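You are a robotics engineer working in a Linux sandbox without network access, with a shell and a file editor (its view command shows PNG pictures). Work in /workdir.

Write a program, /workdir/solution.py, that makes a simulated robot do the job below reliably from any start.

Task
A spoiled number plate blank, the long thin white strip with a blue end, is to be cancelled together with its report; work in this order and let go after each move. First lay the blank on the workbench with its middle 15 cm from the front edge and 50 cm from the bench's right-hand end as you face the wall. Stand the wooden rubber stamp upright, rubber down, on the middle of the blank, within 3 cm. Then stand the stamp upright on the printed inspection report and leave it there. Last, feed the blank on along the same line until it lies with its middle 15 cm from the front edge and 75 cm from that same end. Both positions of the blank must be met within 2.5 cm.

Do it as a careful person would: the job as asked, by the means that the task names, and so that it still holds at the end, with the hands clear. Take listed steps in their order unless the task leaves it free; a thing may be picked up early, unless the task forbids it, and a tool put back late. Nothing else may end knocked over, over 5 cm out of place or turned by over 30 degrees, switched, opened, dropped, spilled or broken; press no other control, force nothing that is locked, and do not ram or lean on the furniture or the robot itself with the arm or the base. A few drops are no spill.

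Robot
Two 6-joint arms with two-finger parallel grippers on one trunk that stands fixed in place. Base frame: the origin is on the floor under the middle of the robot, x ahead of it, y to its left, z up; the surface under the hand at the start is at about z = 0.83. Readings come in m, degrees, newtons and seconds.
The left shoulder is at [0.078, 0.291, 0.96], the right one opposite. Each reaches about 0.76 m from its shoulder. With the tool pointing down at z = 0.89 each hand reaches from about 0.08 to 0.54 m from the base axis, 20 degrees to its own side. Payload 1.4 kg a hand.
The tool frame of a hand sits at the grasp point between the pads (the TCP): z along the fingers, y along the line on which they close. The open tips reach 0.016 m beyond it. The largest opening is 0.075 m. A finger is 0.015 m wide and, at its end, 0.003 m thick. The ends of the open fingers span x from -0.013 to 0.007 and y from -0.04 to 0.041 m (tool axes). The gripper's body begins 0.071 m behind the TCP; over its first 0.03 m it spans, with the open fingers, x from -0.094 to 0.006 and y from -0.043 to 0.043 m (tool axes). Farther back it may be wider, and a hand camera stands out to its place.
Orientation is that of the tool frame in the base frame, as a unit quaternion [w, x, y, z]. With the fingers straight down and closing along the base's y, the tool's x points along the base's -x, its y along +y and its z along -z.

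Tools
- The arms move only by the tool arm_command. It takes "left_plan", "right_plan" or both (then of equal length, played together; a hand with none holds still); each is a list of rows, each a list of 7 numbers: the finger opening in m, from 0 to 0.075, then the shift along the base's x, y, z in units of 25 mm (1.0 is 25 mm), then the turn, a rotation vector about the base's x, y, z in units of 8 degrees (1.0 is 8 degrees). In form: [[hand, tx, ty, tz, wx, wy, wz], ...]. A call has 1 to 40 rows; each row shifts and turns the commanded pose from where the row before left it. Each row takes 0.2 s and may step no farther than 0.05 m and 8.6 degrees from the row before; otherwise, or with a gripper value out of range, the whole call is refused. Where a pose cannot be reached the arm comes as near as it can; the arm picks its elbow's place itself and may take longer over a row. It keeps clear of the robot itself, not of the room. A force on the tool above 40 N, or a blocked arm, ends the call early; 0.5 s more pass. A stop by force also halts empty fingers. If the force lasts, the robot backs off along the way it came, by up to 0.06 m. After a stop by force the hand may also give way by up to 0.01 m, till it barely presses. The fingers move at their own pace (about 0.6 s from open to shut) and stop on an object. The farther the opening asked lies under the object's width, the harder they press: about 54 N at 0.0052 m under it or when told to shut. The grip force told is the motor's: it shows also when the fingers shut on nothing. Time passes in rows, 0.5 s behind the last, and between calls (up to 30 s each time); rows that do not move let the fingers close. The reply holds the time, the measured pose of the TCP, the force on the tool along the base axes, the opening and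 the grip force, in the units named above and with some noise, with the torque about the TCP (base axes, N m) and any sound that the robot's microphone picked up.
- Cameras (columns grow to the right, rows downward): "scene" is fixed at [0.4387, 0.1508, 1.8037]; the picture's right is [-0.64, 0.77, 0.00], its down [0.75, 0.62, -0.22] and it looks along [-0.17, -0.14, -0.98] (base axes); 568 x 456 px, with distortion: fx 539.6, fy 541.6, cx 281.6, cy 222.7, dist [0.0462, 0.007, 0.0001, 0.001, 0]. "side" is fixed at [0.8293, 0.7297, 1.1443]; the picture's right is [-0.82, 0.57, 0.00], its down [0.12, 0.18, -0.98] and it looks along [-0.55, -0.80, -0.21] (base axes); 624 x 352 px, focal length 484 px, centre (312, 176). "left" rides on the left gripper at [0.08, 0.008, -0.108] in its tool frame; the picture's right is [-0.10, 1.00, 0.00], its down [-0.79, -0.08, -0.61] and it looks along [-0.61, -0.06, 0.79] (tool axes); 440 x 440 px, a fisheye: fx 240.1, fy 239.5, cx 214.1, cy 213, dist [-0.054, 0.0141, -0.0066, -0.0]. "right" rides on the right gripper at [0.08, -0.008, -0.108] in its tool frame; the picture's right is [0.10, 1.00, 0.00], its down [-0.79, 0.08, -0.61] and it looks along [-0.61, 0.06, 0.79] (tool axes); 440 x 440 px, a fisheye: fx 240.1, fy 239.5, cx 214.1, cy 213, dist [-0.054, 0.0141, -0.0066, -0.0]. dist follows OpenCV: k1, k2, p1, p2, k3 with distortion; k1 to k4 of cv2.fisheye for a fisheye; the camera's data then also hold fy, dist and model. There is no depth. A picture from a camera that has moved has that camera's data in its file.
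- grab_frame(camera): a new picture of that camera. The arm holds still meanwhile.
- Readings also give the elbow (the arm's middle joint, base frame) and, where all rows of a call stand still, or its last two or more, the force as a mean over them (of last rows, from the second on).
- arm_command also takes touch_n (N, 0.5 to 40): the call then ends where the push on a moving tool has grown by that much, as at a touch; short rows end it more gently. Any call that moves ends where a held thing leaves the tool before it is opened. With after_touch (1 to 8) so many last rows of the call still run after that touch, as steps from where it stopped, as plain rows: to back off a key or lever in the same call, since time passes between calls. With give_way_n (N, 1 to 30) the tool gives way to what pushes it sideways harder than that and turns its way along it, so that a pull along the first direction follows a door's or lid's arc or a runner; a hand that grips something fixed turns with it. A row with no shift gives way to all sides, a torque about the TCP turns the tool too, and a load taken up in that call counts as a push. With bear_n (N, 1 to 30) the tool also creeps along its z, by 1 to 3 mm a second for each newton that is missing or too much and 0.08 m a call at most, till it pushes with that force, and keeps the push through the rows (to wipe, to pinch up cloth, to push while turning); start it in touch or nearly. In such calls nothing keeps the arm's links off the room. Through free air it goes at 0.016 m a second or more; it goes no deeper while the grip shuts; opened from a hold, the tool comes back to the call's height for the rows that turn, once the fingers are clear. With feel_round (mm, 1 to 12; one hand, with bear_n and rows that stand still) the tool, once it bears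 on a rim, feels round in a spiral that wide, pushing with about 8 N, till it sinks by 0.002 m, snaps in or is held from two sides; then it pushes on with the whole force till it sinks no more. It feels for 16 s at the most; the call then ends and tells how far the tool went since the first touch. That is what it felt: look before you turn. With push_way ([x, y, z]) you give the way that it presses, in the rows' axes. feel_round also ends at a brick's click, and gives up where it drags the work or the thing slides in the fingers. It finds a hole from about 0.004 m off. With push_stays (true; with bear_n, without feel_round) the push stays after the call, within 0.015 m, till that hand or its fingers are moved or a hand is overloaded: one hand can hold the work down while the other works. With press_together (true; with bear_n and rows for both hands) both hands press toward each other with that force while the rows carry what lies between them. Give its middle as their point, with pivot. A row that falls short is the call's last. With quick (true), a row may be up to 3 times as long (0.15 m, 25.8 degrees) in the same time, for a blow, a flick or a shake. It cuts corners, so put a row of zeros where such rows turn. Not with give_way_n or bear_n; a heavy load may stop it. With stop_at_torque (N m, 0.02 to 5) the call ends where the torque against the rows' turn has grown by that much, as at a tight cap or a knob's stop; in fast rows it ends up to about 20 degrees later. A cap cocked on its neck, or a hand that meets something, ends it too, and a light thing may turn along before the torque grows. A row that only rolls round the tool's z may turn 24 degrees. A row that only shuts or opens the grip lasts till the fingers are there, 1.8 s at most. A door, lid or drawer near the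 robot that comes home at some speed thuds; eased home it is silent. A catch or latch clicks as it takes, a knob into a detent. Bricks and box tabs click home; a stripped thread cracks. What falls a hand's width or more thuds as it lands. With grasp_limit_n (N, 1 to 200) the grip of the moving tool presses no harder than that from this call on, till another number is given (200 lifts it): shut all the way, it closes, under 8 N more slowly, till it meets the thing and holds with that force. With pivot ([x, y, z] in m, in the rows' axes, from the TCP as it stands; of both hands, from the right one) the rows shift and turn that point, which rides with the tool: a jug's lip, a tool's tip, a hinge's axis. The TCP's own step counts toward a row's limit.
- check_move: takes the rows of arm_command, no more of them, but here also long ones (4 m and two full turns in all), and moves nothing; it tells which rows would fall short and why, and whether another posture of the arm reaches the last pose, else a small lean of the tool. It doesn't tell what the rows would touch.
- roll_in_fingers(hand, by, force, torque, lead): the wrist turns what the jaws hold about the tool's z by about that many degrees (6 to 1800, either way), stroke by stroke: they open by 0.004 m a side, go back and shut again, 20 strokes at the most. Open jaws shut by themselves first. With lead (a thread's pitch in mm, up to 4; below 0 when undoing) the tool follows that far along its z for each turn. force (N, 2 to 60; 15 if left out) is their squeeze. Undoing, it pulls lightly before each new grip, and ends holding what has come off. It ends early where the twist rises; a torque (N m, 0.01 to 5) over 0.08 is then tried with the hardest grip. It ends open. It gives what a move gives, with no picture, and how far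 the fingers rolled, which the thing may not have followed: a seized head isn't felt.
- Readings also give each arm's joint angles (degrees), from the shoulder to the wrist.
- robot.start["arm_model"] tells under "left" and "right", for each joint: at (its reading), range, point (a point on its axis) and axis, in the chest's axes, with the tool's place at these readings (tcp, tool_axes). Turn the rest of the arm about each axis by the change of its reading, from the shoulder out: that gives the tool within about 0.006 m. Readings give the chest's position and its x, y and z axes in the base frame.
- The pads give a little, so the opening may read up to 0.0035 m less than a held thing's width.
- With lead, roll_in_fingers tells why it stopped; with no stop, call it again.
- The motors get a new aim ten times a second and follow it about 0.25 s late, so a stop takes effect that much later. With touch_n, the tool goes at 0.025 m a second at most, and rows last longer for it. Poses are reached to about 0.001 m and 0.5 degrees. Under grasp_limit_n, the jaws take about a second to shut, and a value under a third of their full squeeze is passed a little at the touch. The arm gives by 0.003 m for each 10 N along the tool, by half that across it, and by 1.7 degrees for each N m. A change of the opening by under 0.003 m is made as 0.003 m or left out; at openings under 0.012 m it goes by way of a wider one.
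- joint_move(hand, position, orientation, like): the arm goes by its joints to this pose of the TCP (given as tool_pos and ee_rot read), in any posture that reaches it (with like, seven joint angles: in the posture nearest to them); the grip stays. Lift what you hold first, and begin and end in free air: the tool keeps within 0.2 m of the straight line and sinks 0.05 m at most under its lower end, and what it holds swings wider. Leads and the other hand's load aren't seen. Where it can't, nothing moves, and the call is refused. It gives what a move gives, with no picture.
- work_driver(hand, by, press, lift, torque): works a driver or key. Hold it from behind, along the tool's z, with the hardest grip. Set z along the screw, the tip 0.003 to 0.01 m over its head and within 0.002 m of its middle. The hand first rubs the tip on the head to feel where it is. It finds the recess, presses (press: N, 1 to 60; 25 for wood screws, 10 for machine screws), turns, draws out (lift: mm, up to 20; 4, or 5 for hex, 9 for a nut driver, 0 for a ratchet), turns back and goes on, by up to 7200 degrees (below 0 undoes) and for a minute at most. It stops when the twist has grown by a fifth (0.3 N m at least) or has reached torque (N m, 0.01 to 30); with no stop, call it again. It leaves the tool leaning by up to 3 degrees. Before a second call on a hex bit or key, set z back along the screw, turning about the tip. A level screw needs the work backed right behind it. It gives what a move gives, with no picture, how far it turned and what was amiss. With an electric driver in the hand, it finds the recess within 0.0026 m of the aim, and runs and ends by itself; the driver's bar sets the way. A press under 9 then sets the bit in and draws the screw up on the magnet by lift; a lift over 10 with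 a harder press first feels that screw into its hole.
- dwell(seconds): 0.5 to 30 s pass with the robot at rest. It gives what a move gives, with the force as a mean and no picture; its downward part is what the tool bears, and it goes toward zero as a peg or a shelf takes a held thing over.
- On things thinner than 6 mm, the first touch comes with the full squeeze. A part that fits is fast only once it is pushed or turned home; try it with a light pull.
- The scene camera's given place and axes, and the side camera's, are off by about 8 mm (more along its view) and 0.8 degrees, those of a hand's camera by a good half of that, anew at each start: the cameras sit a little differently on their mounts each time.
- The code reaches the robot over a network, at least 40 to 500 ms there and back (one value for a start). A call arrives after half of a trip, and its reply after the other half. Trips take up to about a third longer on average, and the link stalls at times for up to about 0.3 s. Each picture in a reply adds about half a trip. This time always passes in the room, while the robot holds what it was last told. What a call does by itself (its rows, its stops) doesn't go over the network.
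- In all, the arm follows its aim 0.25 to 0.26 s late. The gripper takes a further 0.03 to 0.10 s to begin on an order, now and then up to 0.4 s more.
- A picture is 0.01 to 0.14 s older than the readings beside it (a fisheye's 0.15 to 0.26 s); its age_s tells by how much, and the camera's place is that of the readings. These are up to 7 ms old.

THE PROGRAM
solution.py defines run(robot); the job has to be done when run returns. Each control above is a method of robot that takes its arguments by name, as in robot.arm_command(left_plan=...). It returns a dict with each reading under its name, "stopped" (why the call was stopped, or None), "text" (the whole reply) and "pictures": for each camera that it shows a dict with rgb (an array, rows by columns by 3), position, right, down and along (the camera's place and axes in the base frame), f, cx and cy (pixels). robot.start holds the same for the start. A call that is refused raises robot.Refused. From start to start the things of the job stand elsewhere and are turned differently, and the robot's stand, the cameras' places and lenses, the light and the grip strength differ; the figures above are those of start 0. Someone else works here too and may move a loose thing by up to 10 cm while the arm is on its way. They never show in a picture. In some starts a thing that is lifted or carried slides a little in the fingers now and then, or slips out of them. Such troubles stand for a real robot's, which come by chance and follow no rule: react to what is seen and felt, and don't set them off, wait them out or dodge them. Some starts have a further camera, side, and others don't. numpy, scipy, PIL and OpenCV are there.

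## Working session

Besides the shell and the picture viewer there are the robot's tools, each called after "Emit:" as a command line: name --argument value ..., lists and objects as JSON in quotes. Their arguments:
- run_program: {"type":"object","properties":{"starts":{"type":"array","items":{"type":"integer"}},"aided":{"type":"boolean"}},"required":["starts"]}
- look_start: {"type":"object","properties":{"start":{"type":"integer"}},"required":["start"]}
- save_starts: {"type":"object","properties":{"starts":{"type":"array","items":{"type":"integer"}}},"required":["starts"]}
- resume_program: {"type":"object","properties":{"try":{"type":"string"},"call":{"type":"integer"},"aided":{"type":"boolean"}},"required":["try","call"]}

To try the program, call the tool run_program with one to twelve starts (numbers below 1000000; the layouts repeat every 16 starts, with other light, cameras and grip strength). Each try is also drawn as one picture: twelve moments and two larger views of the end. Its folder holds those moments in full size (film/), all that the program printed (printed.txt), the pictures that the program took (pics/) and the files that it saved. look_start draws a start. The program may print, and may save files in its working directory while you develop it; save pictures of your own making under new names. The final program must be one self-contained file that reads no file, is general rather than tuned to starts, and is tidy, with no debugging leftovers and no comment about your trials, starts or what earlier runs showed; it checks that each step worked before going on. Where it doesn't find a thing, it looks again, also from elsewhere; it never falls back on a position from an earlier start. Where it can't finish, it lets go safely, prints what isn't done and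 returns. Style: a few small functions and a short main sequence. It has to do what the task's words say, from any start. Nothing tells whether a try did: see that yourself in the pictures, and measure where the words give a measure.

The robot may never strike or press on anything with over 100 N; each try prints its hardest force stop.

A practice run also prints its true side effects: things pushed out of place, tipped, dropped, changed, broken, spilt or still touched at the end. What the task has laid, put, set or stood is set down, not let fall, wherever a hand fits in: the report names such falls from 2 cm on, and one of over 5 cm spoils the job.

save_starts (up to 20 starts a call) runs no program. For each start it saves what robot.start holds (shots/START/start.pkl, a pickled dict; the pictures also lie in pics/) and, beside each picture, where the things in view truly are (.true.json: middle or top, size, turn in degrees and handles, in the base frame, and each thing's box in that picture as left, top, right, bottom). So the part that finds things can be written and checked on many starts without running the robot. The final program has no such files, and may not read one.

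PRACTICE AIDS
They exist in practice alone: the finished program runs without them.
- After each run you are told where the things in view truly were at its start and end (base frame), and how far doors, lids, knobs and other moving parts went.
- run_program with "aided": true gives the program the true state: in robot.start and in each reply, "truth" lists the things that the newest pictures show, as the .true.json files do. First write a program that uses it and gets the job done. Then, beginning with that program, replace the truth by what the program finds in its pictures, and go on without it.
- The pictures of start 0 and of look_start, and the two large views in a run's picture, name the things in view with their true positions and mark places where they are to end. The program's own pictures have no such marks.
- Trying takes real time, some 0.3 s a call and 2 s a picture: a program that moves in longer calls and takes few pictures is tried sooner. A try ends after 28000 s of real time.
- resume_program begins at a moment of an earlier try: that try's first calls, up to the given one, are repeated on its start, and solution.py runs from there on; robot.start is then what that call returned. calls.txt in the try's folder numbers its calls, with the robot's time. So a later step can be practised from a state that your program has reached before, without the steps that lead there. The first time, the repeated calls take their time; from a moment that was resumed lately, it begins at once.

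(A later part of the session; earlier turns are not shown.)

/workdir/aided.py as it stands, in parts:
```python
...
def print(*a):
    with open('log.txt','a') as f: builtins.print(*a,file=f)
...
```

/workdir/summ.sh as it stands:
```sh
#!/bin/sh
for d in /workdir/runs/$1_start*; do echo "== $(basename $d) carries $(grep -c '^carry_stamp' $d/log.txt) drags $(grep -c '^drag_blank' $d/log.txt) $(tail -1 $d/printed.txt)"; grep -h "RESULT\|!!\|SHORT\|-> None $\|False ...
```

```bash
cd /workdir; ./summ.sh 010; for s in 18 21 24; do echo "=== $s"; grep -v "^    [lr] " runs/010_start$s/log.txt | grep -v "PIC\|check" | cut -c1-100 | sed 's/ -> /:/; s/  */ /g' | paste -sd'|' ; done
```

```text
== 010_start18 carries 3 drags 4 Done.
lay_blank -> None 
lay_blank -> None 
stand_stamp -> None 
    r 124.1 [ 0.4037 -0.1972  0.9163] err [-1.  1. -5.] 0.4 F [-0.2, 0.4, 0.0] w 0.0 stopped in row 1 (right hand): the held thing left the tool; the commanded pose is no
stand_stamp -> None 
lay_blank -> None 
== 010_start19 carries 2 drags 2 Done.
lay_blank -> None 
lay_blank -> None 
stand_stamp -> None 
stand_stamp -> None 
lay_blank -> None 
== 010_start20 carries 2 drags 3 Done.
lay_blank -> None 
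lay_blank -> None 
stand_stamp -> None 
stand_stamp -> None 
lay_blank -> None 
== 010_start21 carries 6 drags 3 Done.
lay_blank -> None 
lay_blank -> None 
stand_stamp -> None 
stand_stamp -> None 
  !! right hand out of reach, approached as far as the arm can: row 4 (row 4: joint 4 at its end (1 is at the shoulder); short by 0.01 m and 0.0 degrees)
    l 262.5 [0.4882 0.2186 0.8962] err [ -2.   0. -19.] 0.5 F [-0.2, 0.1, -2.2] w 0.0152 SHORT
    r 262.5 [ 0.534  -0.1057  0.9472] err [ 8.  0. -1.] 4.4 F [-3.6, -1.0, -0.6] w 0.0137 SHORT
lay_blank -> None 
== 010_start22 carries 2 drags 3 Done.
lay_blank -> None 
lay_blank -> None 
stand_stamp -> None 
stand_stamp -> None 
lay_blank -> None 
== 010_start23 carries 2 drags 3 Done.
lay_blank -> None 
lay_blank -> None 
stand_stamp -> None 
stand_stamp -> None 
lay_blank -> None 
== 010_start24 carries 3 drags 4 Done.
lay_blank -> None 
lay_blank -> None 
stand_stamp -> None 
stand_stamp -> None 
lay_blank -> None 
== 010_start25 carries 2 drags 4 Done.
lay_blank -> None 
lay_blank -> None 
stand_stamp -> None 
stand_stamp -> None 
lay_blank -> None 
=== 18
measure_front:Edge([ 0.2487 -0.0421],90.3) |locate:Rect([ 0.3979 -0.0685],90.4) |register:View [ -7. 8. -10.]|measure_end:Edge([ 0.2517 -0.7117],90.3) |locate:Rect([ 0.3979 -0.0685],90.4) |register:View [-18. -3. 7.]|register:View [-8. 10. -3.]|touch_blank:True |drag_blank:None |locate:Rect([ 0.4027 -0.2127],90.6) |lay_blank:None |locate:Rect([ 0.4027 -0.2127],90.6) |register:View [-3. 7. -4.]|measure_end:Edge([ 0.2516 -0.7052],90.3) |locate:Rect([ 0.4027 -0.2127],90.6) |register:View [-21. -6. 11.]|register:View [-8. 5. -6.]|touch_blank:True |drag_blank:None |locate:Rect([ 0.3968 -0.2015],90.7) |lay_blank:None |locate:Rect([ 0.3968 -0.2015],90.7) |find_stamp:Pose([0.462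 0.2675 0. ],[-89. 0. 0.]) |register:View [-16. -12. 17.]|find_stamp:Pose([0.4577 0.2723 0.0024],[85. 0. 0.]) |choose_lean:44 |find_stamp:Pose([0.4594 0.273 0.0039],[86. 0. 0.]) |carry_stamp:None |locate:Rect([ 0.3968 -0.2015],90.7) |find_stamp:Pose([ 0.3986 -0.2114 0. ],[40. 0. 0.]) |stand_stamp:None |locate:Rect([ 0.6369 -0.1247],89.4) |find_stamp:Pose([ 0.3985 -0.2113 0. ],[40. 0. 0.]) |register:View [-1. 14. -1.]|find_stamp:Pose([ 0.3952 -0.2004 -0.0075],[36. 0. 0.]) |choose_lean:44 |find_stamp:Pose([ 0.4003 -0.1973 -0.0031],[38. 0. 0.]) |carry_stamp:None |locate:Rect([ 0.6369 -0.1248],89.4) |find_stamp:Pose([ 0.3956 -0.2185 0. ],[35. 0. 0.]) |register:View [-1. 15. -0.]|find_stamp:Pose([ 0.3947 -0.2074 -0.0088],[-151. 0. 0.]) |choose_lean:44 |find_stamp:Pose([ 0.3995 -0.205 -0.004 ],[34. 0. 0.]) |carry_stamp:None |locate:Rect([ 0.6369 -0.1248],89.4) |find_stamp:Pose([ 0.6378 -0.1169 0. ],[36. 0. 0.]) |stand_stamp:None |locate:Rect([ 0.3967 -0.2014],90.7) |register:View [-19. -4. 11.]|register:View [-7. 8. -5.]|touch_blank:True |drag_blank:None |locate:Rect([0.3978 0.0345],90.1) |register:View [-16. 1. 4.]|register:View [-9. 14. -1.]|touch_blank:True |drag_blank:None |locate:Rect([0.3998 0.0417],89.9) |lay_blank:None 
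=== 21
measure_front:Edge([0.3441 0.0084],90.1) |locate:Rect([ 0.4963 -0.0474],90.0) |register:View [27. 6. 9.]|measure_end:Edge([ 0.345 -0.7073],90.1) |locate:Rect([ 0.4963 -0.0474],90.0) |register:View [-3. -5. 18.]|register:View [16. 12. 6.]|touch_blank:True |drag_blank:None |locate:Rect([ 0.4964 -0.1957],90.5) |lay_blank:None |locate:Rect([ 0.4963 -0.1955],90.5) |register:View [21. 5. 10.]|measure_end:Edge([ 0.345 -0.703],90.1) |locate:Rect([ 0.4964 -0.1957],90.5) |lay_blank:None |locate:Rect([ 0.4963 -0.1955],90.5) |find_stamp:Pose([0.5097 0.3181 0. ],[-89. 0. 0.]) |register:View [-20. -17. 12.]|find_stamp:Pose([ 0.5109 0.3182 -0.0027],[95. 0. 0.]) |choose_lean:57 |find_stamp:Pose([0.5108 0.3208 0.0019],[98. 0. 0.]) |carry_stamp:None |locate:Rect([ 0.4964 -0.1955],90.5) |find_stamp:Pose([ 0.4867 -0.2186 0. ],[40. 0. 0.]) |register:View [13. 12. 6.]|find_stamp:Pose([ 0.4958 -0.2077 -0.0028],[34. 0. 0.]) |choose_lean:35 |find_stamp:Pose([ 0.5004 -0.202 0.0007],[32. 0. 0.]) |carry_stamp:None |locate:Rect([ 0.4962 -0.1957],90.5) |find_stamp:Pose([ 0.4781 -0.2178 0. ],[34. 0. 0.]) |register:View [14. 13. 6.]|find_stamp:Pose([ 0.4868 -0.2062 -0.0023],[26. 0. 0.]) |choose_lean:35 |find_stamp:Pose([ 0.4899 -0.2019 0.0023],[27. 0. 0.]) |carry_stamp:None |locate:Rect([ 0.4962 -0.1956],90.5) |find_stamp:Pose([ 0.4681 -0.2178 0. ],[33. 0. 0.]) |register:View [14. 14. 7.]|find_stamp:Pose([ 0.4787 -0.2055 -0.0025],[26. 0. 0.]) |choose_lean:35 |find_stamp:Pose([ 0.4857 -0.1988 -0.002 ],[27. 0. 0.]) |carry_stamp:None |locate:Rect([ 0.4961 -0.1956],90.5) |find_stamp:Pose([ 0.4615 -0.2165 0. ],[34. 0. 0.]) |register:View [14. 15. 7.]|find_stamp:Pose([ 0.4717 -0.2035 -0.0024],[28. 0. 0.]) |choose_lean:35 |find_stamp:Pose([ 0.4753 -0.1984 0.0014],[29. 0. 0.]) |carry_stamp:None |locate:Rect([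 0.4961 -0.1956],90.5) |find_stamp:Pose([ 0.4903 -0.2029 0. ],[47. 0. 0.]) |stand_stamp:None |locate:Rect([ 0.7319 -0.1262],89.1) |find_stamp:Pose([ 0.4897 -0.2029 0. ],[48. 0. 0.]) |register:View [15. 15. 22.]|find_stamp:Pose([ 0.5007 -0.1893 -0.0042],[41. 0. 0.]) |choose_lean:58 |find_stamp:Pose([ 0.4962 -0.1852 0.0133],[41. 0. 0.]) |carry_stamp:None |locate:Rect([ 0.7319 -0.1262],89.0) |find_stamp:Pose([ 0.6973 -0.1378 0. ],[53. 0. 0.]) |stand_stamp:None |locate:Rect([ 0.496 -0.1955],90.5) |register:View [-3. -4. 19.]|register:View [15. 6. 1.]|touch_blank:True |drag_blank:None | !! right hand out of reach, approached as far as the arm can: row 4 (row 4: joint 4 at its end (1 |locate:Rect([0.4945 0.0367],90.4) |register:View [ 2. -5. 18.]|register:View [13. 19. 6.]|touch_blank:True |drag_blank:None |locate:Rect([0.4967 0.0504],90.4) |lay_blank:None 
=== 24
measure_front:Edge([ 0.3262 -0.0483],89.3) |locate:Rect([0.4318 0.0611],89.2) |register:View [17. 12. 16.]|measure_end:Edge([ 0.3188 -0.6896],89.3) |locate:Rect([0.4318 0.0611],89.3) |register:View [24. -6. -8.]|register:View [11. 2. 2.]|touch_blank:True |drag_blank:None |locate:Rect([ 0.4698 -0.1824],88.9) |lay_blank:None |locate:Rect([ 0.4699 -0.1824],88.9) |register:View [18. 13. 2.]|measure_end:Edge([ 0.3188 -0.6968],89.3) |locate:Rect([ 0.4699 -0.1824],88.9) |register:View [ 26. -20. 1.]|register:View [19. 6. 6.]|touch_blank:True |drag_blank:None |locate:Rect([ 0.4779 -0.1939],88.8) |lay_blank:None |locate:Rect([ 0.4779 -0.1939],88.8) |find_stamp:Pose([0.5284 0.3701 0. ],[90. 0. 0.]) |register:View [ 36. -30. 18.]|find_stamp:Pose([ 0.5567 0.3817 -0.003 ],[84. 0. 0.]) |choose_lean:58 |find_stamp:Pose([0.554 0.3833 0.0122],[83. 0. 0.]) |carry_stamp:None |locate:Rect([ 0.4778 -0.1939],88.8) |find_stamp:Pose([ 0.4891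 -0.1624 0. ],[38. 0. 0.]) |register:View [ 8. 8. -5.]|find_stamp:Pose([ 0.4996 -0.1576 -0.0063],[31. 0. 0.]) |choose_lean:35 |find_stamp:Pose([ 0.5076 -0.1555 -0.0122],[-147. 0. 0.]) |carry_stamp:None |locate:Rect([ 0.4779 -0.1939],88.8) |find_stamp:Pose([ 0.4745 -0.1863 0. ],[34. 0. 0.]) |stand_stamp:None |locate:Rect([ 0.7134 -0.1221],88.2) |find_stamp:Pose([ 0.4745 -0.1862 0. ],[34. 0. 0.]) |register:View [12. 15. -4.]|find_stamp:Pose([ 0.4848 -0.1834 -0.0062],[-151. 0. 0.]) |choose_lean:58 |find_stamp:Pose([ 0.4927 -0.1804 -0.0073],[29. 0. 0.]) |carry_stamp:None |locate:Rect([ 0.7135 -0.1221],88.3) |find_stamp:Pose([ 0.6905 -0.1179 0. ],[34. 0. 0.]) |stand_stamp:None |locate:Rect([ 0.4779 -0.1939],88.7) |register:View [ 30. -15. 3.]|register:View [19. 3. 2.]|touch_blank:True |drag_blank:None |locate:Rect([0.4813 0.0393],89.5) |register:View [ 22. -4. -10.]|register:View [11. 4. 4.]|touch_blank:True |drag_blank:None |locate:Rect([0.4746 0.0512],89.5) |lay_blank:None 
```

```bash
cd /workdir && awk '/^choose_lean -> 35/{n++} n==1' runs/010_start21/log.txt | head -22 | cut -c1-150; echo ....; awk '/^choose_lean -> 35/{n++} n==4' runs/010_start21/log.txt | head -16 | cut -c1-150; echo ....; awk '/^stand_stamp/{n++} n==2' runs/010_start21/log.txt | head -52 | cut -c1-130; echo ...; grep -B8 -A4 "left the tool" runs/010_start18/log.txt | cut -c1-260
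```

```text
choose_lean -> 35 
    r 94.2 [ 0.4621 -0.2148  0.9711] err [ 2.  0. -2.] 0.6 F [7.8, 0.4, 2.6] w 0.0747 
  PIC 20 right
find_stamp -> Pose([ 0.5004 -0.202   0.0007],[32.  0.  0.]) 
    r 97.7 [ 0.5004 -0.202   0.8927] err [ 1. -1.  5.] 0.6 F [-2.7, -0.1, 1.0] w 0.0747 
    r 98.8 [ 0.4994 -0.2015  0.8889] err [ 3. -0.  7.] 0.8 F [-0.2, -0.9, 2.0] w 0.0747 
    r 99.8 [ 0.4981 -0.2015  0.8866] err [2. 0. 5.] 0.6 F [0.6, -0.6, 1.8] w 0.0747 
    r 107.5 [ 0.471  -0.2077  0.9729] err [5. 2. 1.] 0.8 F [2.3, 1.3, -1.8] w 0.0747 
carry_stamp -> None 
    l 110.2 [0.27 0.48 1.03] err [-2.  1. -4.] 0.5 F [0.0, -1.2, -1.2] w 0.0751 
    r 110.2 [ 0.27 -0.48  1.03] err [4. 2. 2.] 1.3 F [-2.4, 3.9, -4.4] w 0.0747 
  PIC 21 scene
locate -> Rect([ 0.4962 -0.1957],90.5) 
  PIC 22 scene
find_stamp -> Pose([ 0.4781 -0.2178  0.    ],[34.  0.  0.]) 
    r 114.3 [ 0.4287 -0.2119  1.0539] err [2. 0. 7.] 2.0 F [-7.7, -2.5, -6.4] w 0.0747 
    l 114.3 [0.27 0.48 1.03] err [-2.  1. -4.] 0.5 F [-0.7, -1.1, -1.0] w 0.0751 
  PIC 23 right
register -> View [14. 13.  6.]
    r 116.2 [ 0.4614 -0.2211  0.9864] err [5. 4. 9.] 2.1 F [4.4, -0.1, 2.6] w 0.0747 
    l 116.2 [0.27 0.48 1.03] err [-2.  1. -4.] 0.5 F [-0.7, -1.4, -1.3] w 0.0751 
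  PIC 24 right
....
choose_lean -> 35 
    r 164.5 [ 0.4381 -0.2113  0.9711] err [15. -0. 14.] 3.3 F [4.9, 0.1, 1.9] w 0.0751 
  PIC 35 right
find_stamp -> Pose([ 0.4753 -0.1984  0.0014],[29.  0.  0.]) 
    r 168.0 [ 0.4753 -0.1984  0.8934] err [14. -1. 20.] 4.2 F [-1.1, -1.3, 2.8] w 0.0751 
    r 169.2 [ 0.4638 -0.1973  0.8777] err [13. -2. 14.] 3.3 F [7.5, 1.8, -0.3] w 0.0751 
    r 173.5 [ 0.4753 -0.1984  0.9134] err [12.  0.  7.] 3.0 F [-3.0, 0.5, -2.7] w 0.027 
    r 174.8 [ 0.4654 -0.1985  0.9074] err [15.  0.  9.] 2.7 F [5.6, 0.2, 0.1] w 0.027 
    r 175.8 [ 0.4614 -0.1987  0.9049] err [15.  0.  9.] 2.7 F [4.8, 0.4, 1.2] w 0.027 
    r 177.1 [ 0.4753 -0.1984  0.9134] err [13.  0. 16.] 4.3 F [-4.9, -0.8, -1.9] w 0.027 
    r 178.6 [ 0.5105 -0.181   0.9134] err [12.  0. 16.] 4.0 F [-7.4, -3.1, -2.4] w 0.027 
    r 179.8 [ 0.5007 -0.1812  0.9009] err [14.  1. 12.] 3.1 F [1.7, 0.2, 1.8] w 0.0266 
    r 180.9 [ 0.4971 -0.1819  0.901 ] err [14.  0.  8.] 2.5 F [8.2, 1.6, 0.3] w 0.0266 
    r 181.9 [ 0.4966 -0.1814  0.9046] err [14.  0.  6.] 2.8 F [2.4, 0.1, -1.5] w 0.0255 
    r 183.8 [ 0.4966 -0.1814  0.8846] err [13. -0. 15.] 3.5 F [0.6, -0.3, 0.2] w 0.0255 
    r 187.9 [ 0.4763 -0.1898  0.9787] err [15.  4.  9.] 3.1 F [-3.0, -0.5, -4.3] w 0.0751 
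....
stand_stamp -> None 
  PIC 45 scene
locate -> Rect([ 0.496  -0.1955],90.5) 
    l 241.8 [ 0.4907 -0.0237  0.97  ] err [ 2.  6. -1.] 1.1 F [-8.7, 7.6, -3.1] w 0.0152 
    r 241.8 [ 0.4982 -0.3654  0.97  ] err [13.  2. 18.] 4.4 F [-10.8, 1.6, -5.5] w 0.0137 
    l 243.0 [ 0.4907 -0.0237  0.9362] err [-0.  3.  0.] 1.1 F [-7.8, 7.1, -4.2] w 0.0152 
    r 243.0 [ 0.4982 -0.3654  0.9367] err [15.  2. 22.] 4.9 F [-5.4, 0.7, -1.6] w 0.0137 
  PIC 46 left
register -> View [-3. -4. 19.]
  PIC 47 right
register -> View [15.  6.  1.]
    l 245.6 [ 0.4846 -0.0283  0.8662] err [3. 1. 5.] 1.2 F [3.7, -3.1, 2.2] w 0.0152 
    r 245.6 [ 0.5078 -0.359   0.8667] err [17.  3. 23.] 4.7 F [3.0, -0.4, 1.7] w 0.0137 
    l 247.1 [ 0.4846 -0.0283  0.8528] err [2. 1. 5.] 1.1 F [0.8, -0.9, 1.8] w 0.0152 
    l 248.5 [ 0.4846 -0.0283  0.8398] err [ 3. -1. 11.] 1.7 F [-0.6, 0.7, 3.8] w 0.0152 
    l 249.8 [ 0.4846 -0.0283  0.8325] err [ 5. -2. 18.] 2.4 F [2.8, -1.0, 6.7] w 0.0152 
touch_blank -> True 
    l 252.1 [0.4843 0.0517 0.8322] err [ 16. -21.  18.] 6.3 F [4.1, -4.5, 4.2] w 0.0152 
    r 252.1 [ 0.5067 -0.279   0.8721] err [12.  3.  9.] 3.2 F [1.9, -0.1, -1.0] w 0.0137 
    l 254.3 [0.4792 0.1315 0.8322] err [ 18. -18.  18.] 6.3 F [4.4, -4.8, 4.7] w 0.0152 
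    r 254.3 [ 0.5079 -0.2075  0.8627] err [14.  3. 18.] 4.2 F [-7.0, -2.3, -1.0] w 0.0137 
    l 256.6 [0.4721 0.2112 0.8319] err [ 22. -16.  18.] 6.8 F [3.5, -3.2, 3.4] w 0.0152 
    r 256.6 [ 0.5079 -0.1333  0.8627] err [14.  2. 18.] 4.3 F [-2.3, -1.1, 0.8] w 0.0137 
    l 257.9 [0.4669 0.2289 0.8323] err [ 24. -15.  18.] 7.0 F [2.6, -3.5, 4.4] w 0.0152 
    r 257.9 [ 0.5073 -0.1152  0.8626] err [14.  4. 19.] 4.3 F [-8.7, -4.6, -1.8] w 0.0137 
    l 259.0 [0.4644 0.2318 0.8321] err [ 25. -14.  18.] 7.0 F [4.7, -2.9, 2.8] w 0.0152 
    r 259.0 [ 0.5075 -0.1124  0.8632] err [13.  3. 19.] 4.3 F [-6.4, -2.9, -1.0] w 0.0137 
drag_blank -> None 
    l 260.8 [0.4892 0.2174 0.8565] err [-1.  1. -0.] 1.0 F [-4.9, 1.7, -1.2] w 0.0152 
    r 260.8 [ 0.5209 -0.1097  0.8877] err [13.  4. 19.] 4.4 F [-8.2, -3.5, -2.3] w 0.0137 
  !! right hand out of reach, approached as far as the arm can: row 4 (row 4: joint 4 at its end (1 is at the shoulder); short by 
    l 262.5 [0.4882 0.2186 0.8962] err [ -2.   0. -19.] 0.5 F [-0.2, 0.1, -2.2] w 0.0152 SHORT
    r 262.5 [ 0.534  -0.1057  0.9472] err [ 8.  0. -1.] 4.4 F [-3.6, -1.0, -0.6] w 0.0137 SHORT
    l 264.1 [0.4864 0.2188 0.97  ] err [-0.  0. -2.] 0.2 F [-0.7, 0.6, -3.5] w 0.0747 
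    r 264.1 [ 0.5423 -0.1055  0.97  ] err [ 1.  1. -7.] 1.0 F [7.4, 3.0, 2.2] w 0.0751 
    l 267.5 [0.27 0.48 1.03] err [1. 1. 5.] 0.8 F [-0.4, -1.5, -2.1] w 0.0747 
    r 267.5 [ 0.27 -0.48  1.03] err [ 0. -0. -6.] 0.6 F [0.5, 1.4, 0.1] w 0.0751 
  PIC 48 scene
locate -> Rect([0.4945 0.0367],90.4) 
    l 271.3 [0.494  0.2066 0.97  ] err [ 1.  2. 11.] 1.4 F [-10.7, 3.4, -4.6] w 0.0148 
    r 271.3 [ 0.4963 -0.133   0.97  ] err [ 1. -1. -3.] 0.4 F [-9.9, -3.8, -4.1] w 0.0152 
    l 272.6 [0.494  0.2066 0.9367] err [ 3.  2. 14.] 1.6 F [1.5, -0.5, 1.7] w 0.0148 
    r 272.6 [ 0.4963 -0.133   0.9367] err [ 1. -1. -3.] 0.3 F [-10.0, -3.5, -3.4] w 0.0152 
  PIC 49 left
register -> View [ 2. -5. 18.]
  PIC 50 right
register -> View [13. 19.  6.]
    l 275.2 [0.4898 0.2009 0.8667] err [ 3.  1. 13.] 1.6 F [3.7, -0.3, 1.6] w 0.0148 
    r 275.2 [ 0.5034 -0.1143  0.8667] err [0. 1. 2.] 0.4 F [4.7, 0.6, 1.7] w 0.0152 
    l 276.9 [0.4898 0.2009 0.8621] err [ 5.  1. 15.] 1.5 F [2.4, -0.8, 1.9] w 0.0148 
    r 276.9 [ 0.5034 -0.1143  0.8509] err [2. 2. 2.] 0.4 F [1.0, -0.8, 1.4] w 0.0152 
    l 278.5 [0.4898 0.2009 0.859 ] err [ 4.  0. 13.] 1.4 F [-1.8, 0.9, 1.1] w 0.0148 
...
choose_lean -> 44 
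    r 112.2 [ 0.3552 -0.2123  0.97  ] err [1. 1. 3.] 0.5 F [1.9, -0.6, 3.3] w 0.0748 
    r 113.0 [ 0.3552 -0.2123  0.9652] err [-1.  1.  2.] 0.8 F [2.6, 0.8, 1.7] w 0.0748 
  PIC 25 right
find_stamp -> Pose([ 0.4003 -0.1973 -0.0031],[38.  0.  0.]) 
    r 115.9 [ 0.4003 -0.1973  0.8889] err [1. 2. 6.] 0.3 F [-0.2, -0.8, 1.9] w 0.0748 
    r 116.8 [ 0.3996 -0.1988  0.8844] err [0. 3. 5.] 0.2 F [1.6, 0.3, 1.1] w 0.0748 
    r 121.9 [ 0.4003 -0.1973  0.9089] err [-4. -0. -9.] 1.1 F [0.2, -0.2, -2.9] w 0.0286 
    r 124.1 [ 0.4037 -0.1972  0.9163] err [-1.  1. -5.] 0.4 F [-0.2, 0.4, 0.0] w 0.0 stopped in row 1 (right hand): the held thing left the tool; the commanded pose is now the measured one
    r 127.8 [ 0.3637 -0.2073  0.9849] err [-1. -1. -3.] 0.3 F [-0.3, -1.5, -2.2] w 0.0751 
carry_stamp -> None 
    l 130.8 [0.27 0.48 1.03] err [ 1. -0. -6.] 0.3 F [-0.4, -1.0, -1.4] w 0.0751 
    r 130.8 [ 0.27 -0.48  1.03] err [-2.  0.  2.] 0.4 F [-1.1, 2.3, -3.1] w 0.0751 
```

```bash
cd /workdir && grep -n " 9[0-9]\.[0-9] s\| 10[0-9]\.[0-9] s" runs/010_start21/calls.txt; cat > solution.py <<'E'
import pickle
def run(robot):
    def snap(n):
        r=robot.grab_frame(camera='right'); pickle.dump((r['pictures']['right'],{t['name']:t for t in r['truth']},{}),open(f'p{n:02d}_right.pkl','wb'))
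        print([t for t in r['truth'] if t['name']=='rubber stamp'])
    print(robot.start['right_tool_pos'],robot.start['right_ee_rot']); snap(0)
    for n,w in enumerate([0.045,0.0]):
        r=robot.arm_command(right_plan=[[w,0,0,0,0,0,0]],grasp_limit_n=35); print(r['stopped'],r['right_grip_width'],r['right_tool_pos']); snap(n+1)
E
```

```text
55:55 90.3 s grab_frame
56:56 91.8 s arm_command
57:57 92.1 s grab_frame
58:58 92.8 s check_move
59:59 94.2 s arm_command
60:60 94.6 s grab_frame
61:61 97.7 s arm_command
62:62 98.8 s arm_command
63:63 99.8 s arm_command
64:64 103.5 s arm_command
65:65 105.7 s arm_command
66:66 107.5 s arm_command
```

```bash
cd /workdir && ls && cat build.sh && cat part_head.py part_vision.py
```

```text
V.py
aided.py
base.py
build.sh
dev_tail.py
exp.py
kin.py
mont.py
part_head.py
part_motion.py
part_stamp.py
part_vision.py
pics
runs
shots
show.py
solution.py
start0
summ.sh
vis.py
vis2.py
#!/bin/sh
cd /workdir
cat part_head.py part_vision.py part_stamp.py part_motion.py > V.py
if [ "$1" = dev ]; then cat V.py dev_tail.py > solution.py; else cp V.py solution.py; fi
python3 -c "import solution" && wc -l V.py
"""Cancel a number plate blank and its inspection report.

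The blank is too wide to grip and too thin to pinch, so both hands slide it under their
fingertips. The left hand stands the stamp on it, the right hand takes the stamp on to the report.

Places on the bench are measured with the fixed scene camera. The arms' readings can be a
centimetre or two off, so each hand takes its last aim from its own camera.
"""
import copy
from collections import namedtuple

import cv2
import numpy as np
from scipy.optimize import least_squares, minimize
from scipy.spatial.transform import Rotation as Rot

FROM_FRONT, FIRST_FROM_END, LAST_FROM_END = 0.15, 0.50, 0.75
BLANK, REPORT = (0.52, 0.11), (0.297, 0.21)     # length, width
TOP = 0.83                                      # rough height of the bench top
UP = np.array([0.0, 0.0, 1.0])

Rect = namedtuple("Rect", "centre axis")        # flat on the bench; axis points to the left
Edge = namedtuple("Edge", "point axis")         # the bench's front edge
Pose = namedtuple("Pose", "place turn")


def ramp(value, low, high):
    return np.clip((value - low) / (high - low), 0, 1).astype(np.float32)


def heading(degrees):
    return np.array([np.cos(np.radians(degrees)), np.sin(np.radians(degrees))])


def angle(way):
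    return np.degrees(np.arctan2(way[1], way[0]))


def across(axis):
    """The way at right angles to a leftward axis that leads toward the wall."""
    return np.array([axis[1], -axis[0]])


def raised(xy, z=0.0):
    xy = np.asarray(xy, float)[..., :2]
    return np.concatenate([xy, np.full(xy.shape[:-1] + (1,), z)], axis=-1)


def gap(a, b):
    return np.linalg.norm(np.asarray(a)[:2] - np.asarray(b)[:2])


# ---------------------------------------------------------------- pictures

CELL = 0.006
GRID = np.array([0.1, -1.0]) + CELL * np.moveaxis(np.mgrid[:160:1, :310:1], 0, -1)


class View:
    """A picture split into colour layers. Its frame places the bench top (z = 0) in the robot's."""

    def __init__(self, picture, frame=None):
        self.picture = picture
        self.frame = frame or (Rot.identity(), TOP * UP)
        rgb = cv2.GaussianBlur(picture["rgb"].astype(np.float32), (0, 0), 0.7) + 2
        red, green, blue = np.moveaxis(rgb, 2, 0)
        warmth = (red - blue) / (red + blue)
        brown = (warmth > 0.25) & (red > 1.25 * green) & (green > blue) & (red > 40)
        wood = np.median(rgb[brown], axis=0) if brown.any() else np.array([105.0, 62, 40])
        grey = (np.abs(warmth) < 0.18) & (green > 1.7 * wood[1])
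        white = np.full(3, 220.0)
        if grey.any():
            white = np.median(rgb[grey & (green >= np.percentile(green[grey], 60))], axis=0)
        cold, warm = ((c[0] - c[2]) / (c[0] + c[2]) for c in (white, wood))
        warmth = (warmth - cold) / (warm - cold)
        # No mix of bench brown and white is yellow, whatever the colour cast.
        normal = np.cross(white, wood)
        yellow = rgb @ normal / np.linalg.norm(normal) / (np.linalg.norm(rgb, axis=2) + 15)
        lit = ramp(rgb.max(axis=2) / wood[0], 0.25, 0.45)
        coloured = ramp(warmth, 0.4, 0.7) * lit
        pale = ramp(green / white[1], 0.45, 0.7) * ramp(np.abs(warmth), 0.55, 0.35)
        navy = ramp(warmth, -0.25, -0.5) * ramp(blue / white[2], 0.25, 0.4)
        self.wood = coloured * ramp(np.abs(yellow), 0.05, 0.03)
        self.tan = coloured * ramp(yellow, 0.015, 0.04)
        self.sheet = np.maximum(pale, navy) - self.wood

    def in_robot(self, points):
        return self.frame[0].apply(points) + self.frame[1]

    def camera(self):
        return self.frame[0].inv().apply(self.picture["position"] - self.frame[1])

    def pixels(self, points):
        """Columns and rows of points given in the bench's frame."""
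        pic = self.picture
        axes = np.array([pic["right"], pic["down"], pic["along"]]) @ self.frame[0].as_matrix()
        x, y, z = np.moveaxis((points - self.camera()) @ axes.T, -1, 0)
        k = np.r_[pic.get("dist", []), np.zeros(5)]
        if pic.get("model") == "fisheye":
            r = np.hypot(x, y) + 1e-9
            t = np.arctan2(r, z)
            scale = t * np.polyval([k[3], k[2], k[1], k[0], 1], t * t) / r
            u, v, seen = x * scale, y * scale, t < 1.2
        else:
            x, y = x / np.maximum(z, 0.01), y / np.maximum(z, 0.01)
            q = x * x + y * y
            scale = np.polyval([k[4], k[1], k[0], 1], q)
            u = x * scale + 2 * k[2] * x * y + k[3] * (q + 2 * x * x)
            v = y * scale + 2 * k[3] * x * y + k[2] * (q + 2 * y * y)
            seen = q < 1.5
        uv = np.stack([pic["cx"] + pic["f"] * u, pic["cy"] + pic.get("fy", pic["f"]) * v], axis=-1)
        return np.where(seen[..., None], uv, -999.0).astype(np.float32)

    def sample(self, layer, xy, z=0.0):
        return cv2.remap(layer, self.pixels(raised(xy, z)), None, cv2.INTER_LINEAR)

    def moved(self, about, motion):
        """This view with its frame shifted and turned (a rotation vector) about a bench point."""
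        turn, other = Rot.from_rotvec(motion[3:]), copy.copy(self)
        about = raised(about)
        other.frame = (self.frame[0] * turn, self.in_robot(about + motion[:3] - turn.apply(about)))
        return other


def trace(view, layer, start, stop, way, reach, first=False):
    """Points near a line where a layer steps from +1 to -1 as one goes along `way`."""
    line = np.linspace(start, stop, max(8, int(gap(start, stop) / 0.005)))
    offsets = np.arange(-reach - 0.01, reach + 0.0105, 0.001)
    profiles = view.sample(layer, line[:, None] + offsets[None, :, None] * way)
    windows = np.lib.stride_tricks.sliding_window_view(profiles, 21, axis=1)
    step = windows @ np.r_[1:11, 0, -10:0] / 110
    step *= (windows[..., :6].mean(axis=2) > 0.5) & (windows[..., -6:].mean(axis=2) < -0.5)
    if first:
        step *= np.arange(step.shape[1]) < (step > 0).argmax(axis=1)[:, None] + 15
    return (line + offsets[10 + step.argmax(axis=1)][:, None] * way)[step.max(axis=1) > 0]


def front_edge(view):
    """The bench's front edge, or None."""
    points = trace(view, 1 - 2 * view.wood, (0.33, -0.75), (0.33, 0.45), heading(0), 0.22, True)
    best, most = None, 20
    for a in points[::5]:
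        for b in points[::5]:
            if b[1] - a[1] > 0.1 and abs(b[0] - a[0]) < 0.4 * (b[1] - a[1]):
                behind = (points - a) @ across((b - a) / gap(a, b))
                votes = np.sum(np.abs(behind) < 0.003) - 2 * np.sum(behind < -0.02)
                if votes > most:
                    best, most = points[np.abs(behind) < 0.003], votes
    if best is None:
        return None
    slope = np.polyfit(best[:, 1], best[:, 0], 1)[0]
    return Edge(best.mean(axis=0), heading(angle((slope, 1))))


def right_corner(view, edge):
    """Where the bench's right-hand end meets the front edge, or None."""
    point, axis = edge
    base = point + axis * (-0.7 - point[1]) / axis[1]
    lit = view.picture["rgb"].max(axis=2) > 20
    layer = (1 - 2 * view.wood) * cv2.erode(lit.astype(np.float32), np.ones((5, 5)))
    points = trace(view, layer, base + 0.03 * across(axis), base + 0.22 * across(axis), axis, 0.3, True)
    along = (points - point) @ axis
    if len(along) < 10:
        return None
    agreed = along[np.abs(along - np.median(along)) < 0.008]
    return point + axis * agreed.mean() if len(agreed) >= 10 else None


def on_bench(edge, xy):
    depth = (xy - edge.point) @ across(edge.axis)
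    return (depth > -0.03) & (depth < 0.7)


def search_rect(view, size, edge, angles):
    """The place where a white rectangle with bare wood around it fits best, and how well."""
    top = view.sample(view.sheet, GRID) * on_bench(edge, GRID)
    local = CELL * np.moveaxis(np.mgrid[-50:51, -50:51], 0, -1)
    best, quality = None, -1
    for axis in map(heading, angles):
        outside = np.maximum(np.abs(local @ axis) - size[0] / 2, np.abs(local @ across(axis)) - size[1] / 2)
        inner, rim = outside < 0, (outside > 0.004) & (outside < 0.025)
        kernel = (inner / inner.sum() - rim / rim.sum()) / 2
        scores = cv2.filter2D(top, -1, kernel, borderType=cv2.BORDER_CONSTANT)
        if scores.max() > quality:
            best, quality = Rect(GRID.reshape(-1, 2)[scores.argmax()], axis), scores.max()
    return best, quality


def outline(view, rect, size, reach):
    """For each side in view: its points, its outward way and its distance from the middle."""
    sides = []
    for out, half, span in ((rect.axis, *size), (across(rect.axis), *size[::-1])):
        for way in (out, -out):
            middle, spread = rect.centre + way * half / 2, across(way) * span * 0.43
            points = trace(view, view.sheet, middle - spread, middle + spread, way, reach)
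            if len(points) >= 6:
                sides.append((points, way, half / 2))
    return sides


def align(view, rect, size, height=1e-5, tilt=1e-5, reaches=(0.03, 0.015, 0.008)):
    """The view with its frame moved so that the pictured rectangle lies on `rect`, or None.

    `height` and `tilt` tell how far the frame may be out of the plane of the bench top."""
    slack = np.array([0.05, 0.05, height, tilt, tilt, 0.1, 0.4])
    for reach in reaches:
        sides = outline(view, rect, size, reach)
        if {half for _, _, half in sides} != {size[0] / 2, size[1] / 2}:
            return None
        points = raised(np.vstack([p for p, _, _ in sides]) - rect.centre)
        ways = np.vstack([np.tile(way, (len(p), 1)) for p, way, _ in sides])
        halves = np.concatenate([np.full(len(p), half) for p, _, half in sides])
        spots = points + raised(rect.centre)
        zoom = np.linalg.norm(view.pixels(spots + raised(ways) / 1000) - view.pixels(spots), axis=1) * 1000
        camera = view.camera() - raised(rect.centre)

        def misses(x):
            shift, turn, glare = np.split(x * slack, [3, 6])
            back = Rot.from_rotvec(-turn)
            eye, rays = back.apply(camera - shift), back.apply(points - camera)
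            hits = eye[:2] - rays[:, :2] * eye[2] / rays[:, 2:]
            return np.r_[(np.sum(hits * ways, axis=1) - halves) * zoom - 0.5 - glare, x]

        view = view.moved(rect.centre, (least_squares(misses, np.zeros(7), loss="soft_l1").x * slack)[:6])
    return view


def find_rect(view, size, edge):
    """The white rectangle of this size as it lies in the view's frame, or None."""
    rect, quality = search_rect(view, size, edge, range(0, 180, 3))
    fitted = align(view, rect, size) if quality > 0.45 else None
    if fitted is None:
        return None
    back = view.frame[0].inv()
    centre = back.apply(fitted.in_robot(raised(rect.centre)) - view.frame[1])
    return Rect(centre[:2], (back * fitted.frame[0]).apply(raised(rect.axis))[:2])


def register(view, rect, size):
    """A hand camera's view, moved into the frame in which `rect` was measured, or None if it has gone."""
    fitted = align(view, rect, size, height=0.015, tilt=0.03, reaches=(0.08, 0.05, 0.02, 0.008))
    if fitted is None or np.linalg.norm(fitted.in_robot(raised(rect.centre)) - raised(rect.centre, TOP)) > 0.07:
        return None
    return fitted
```

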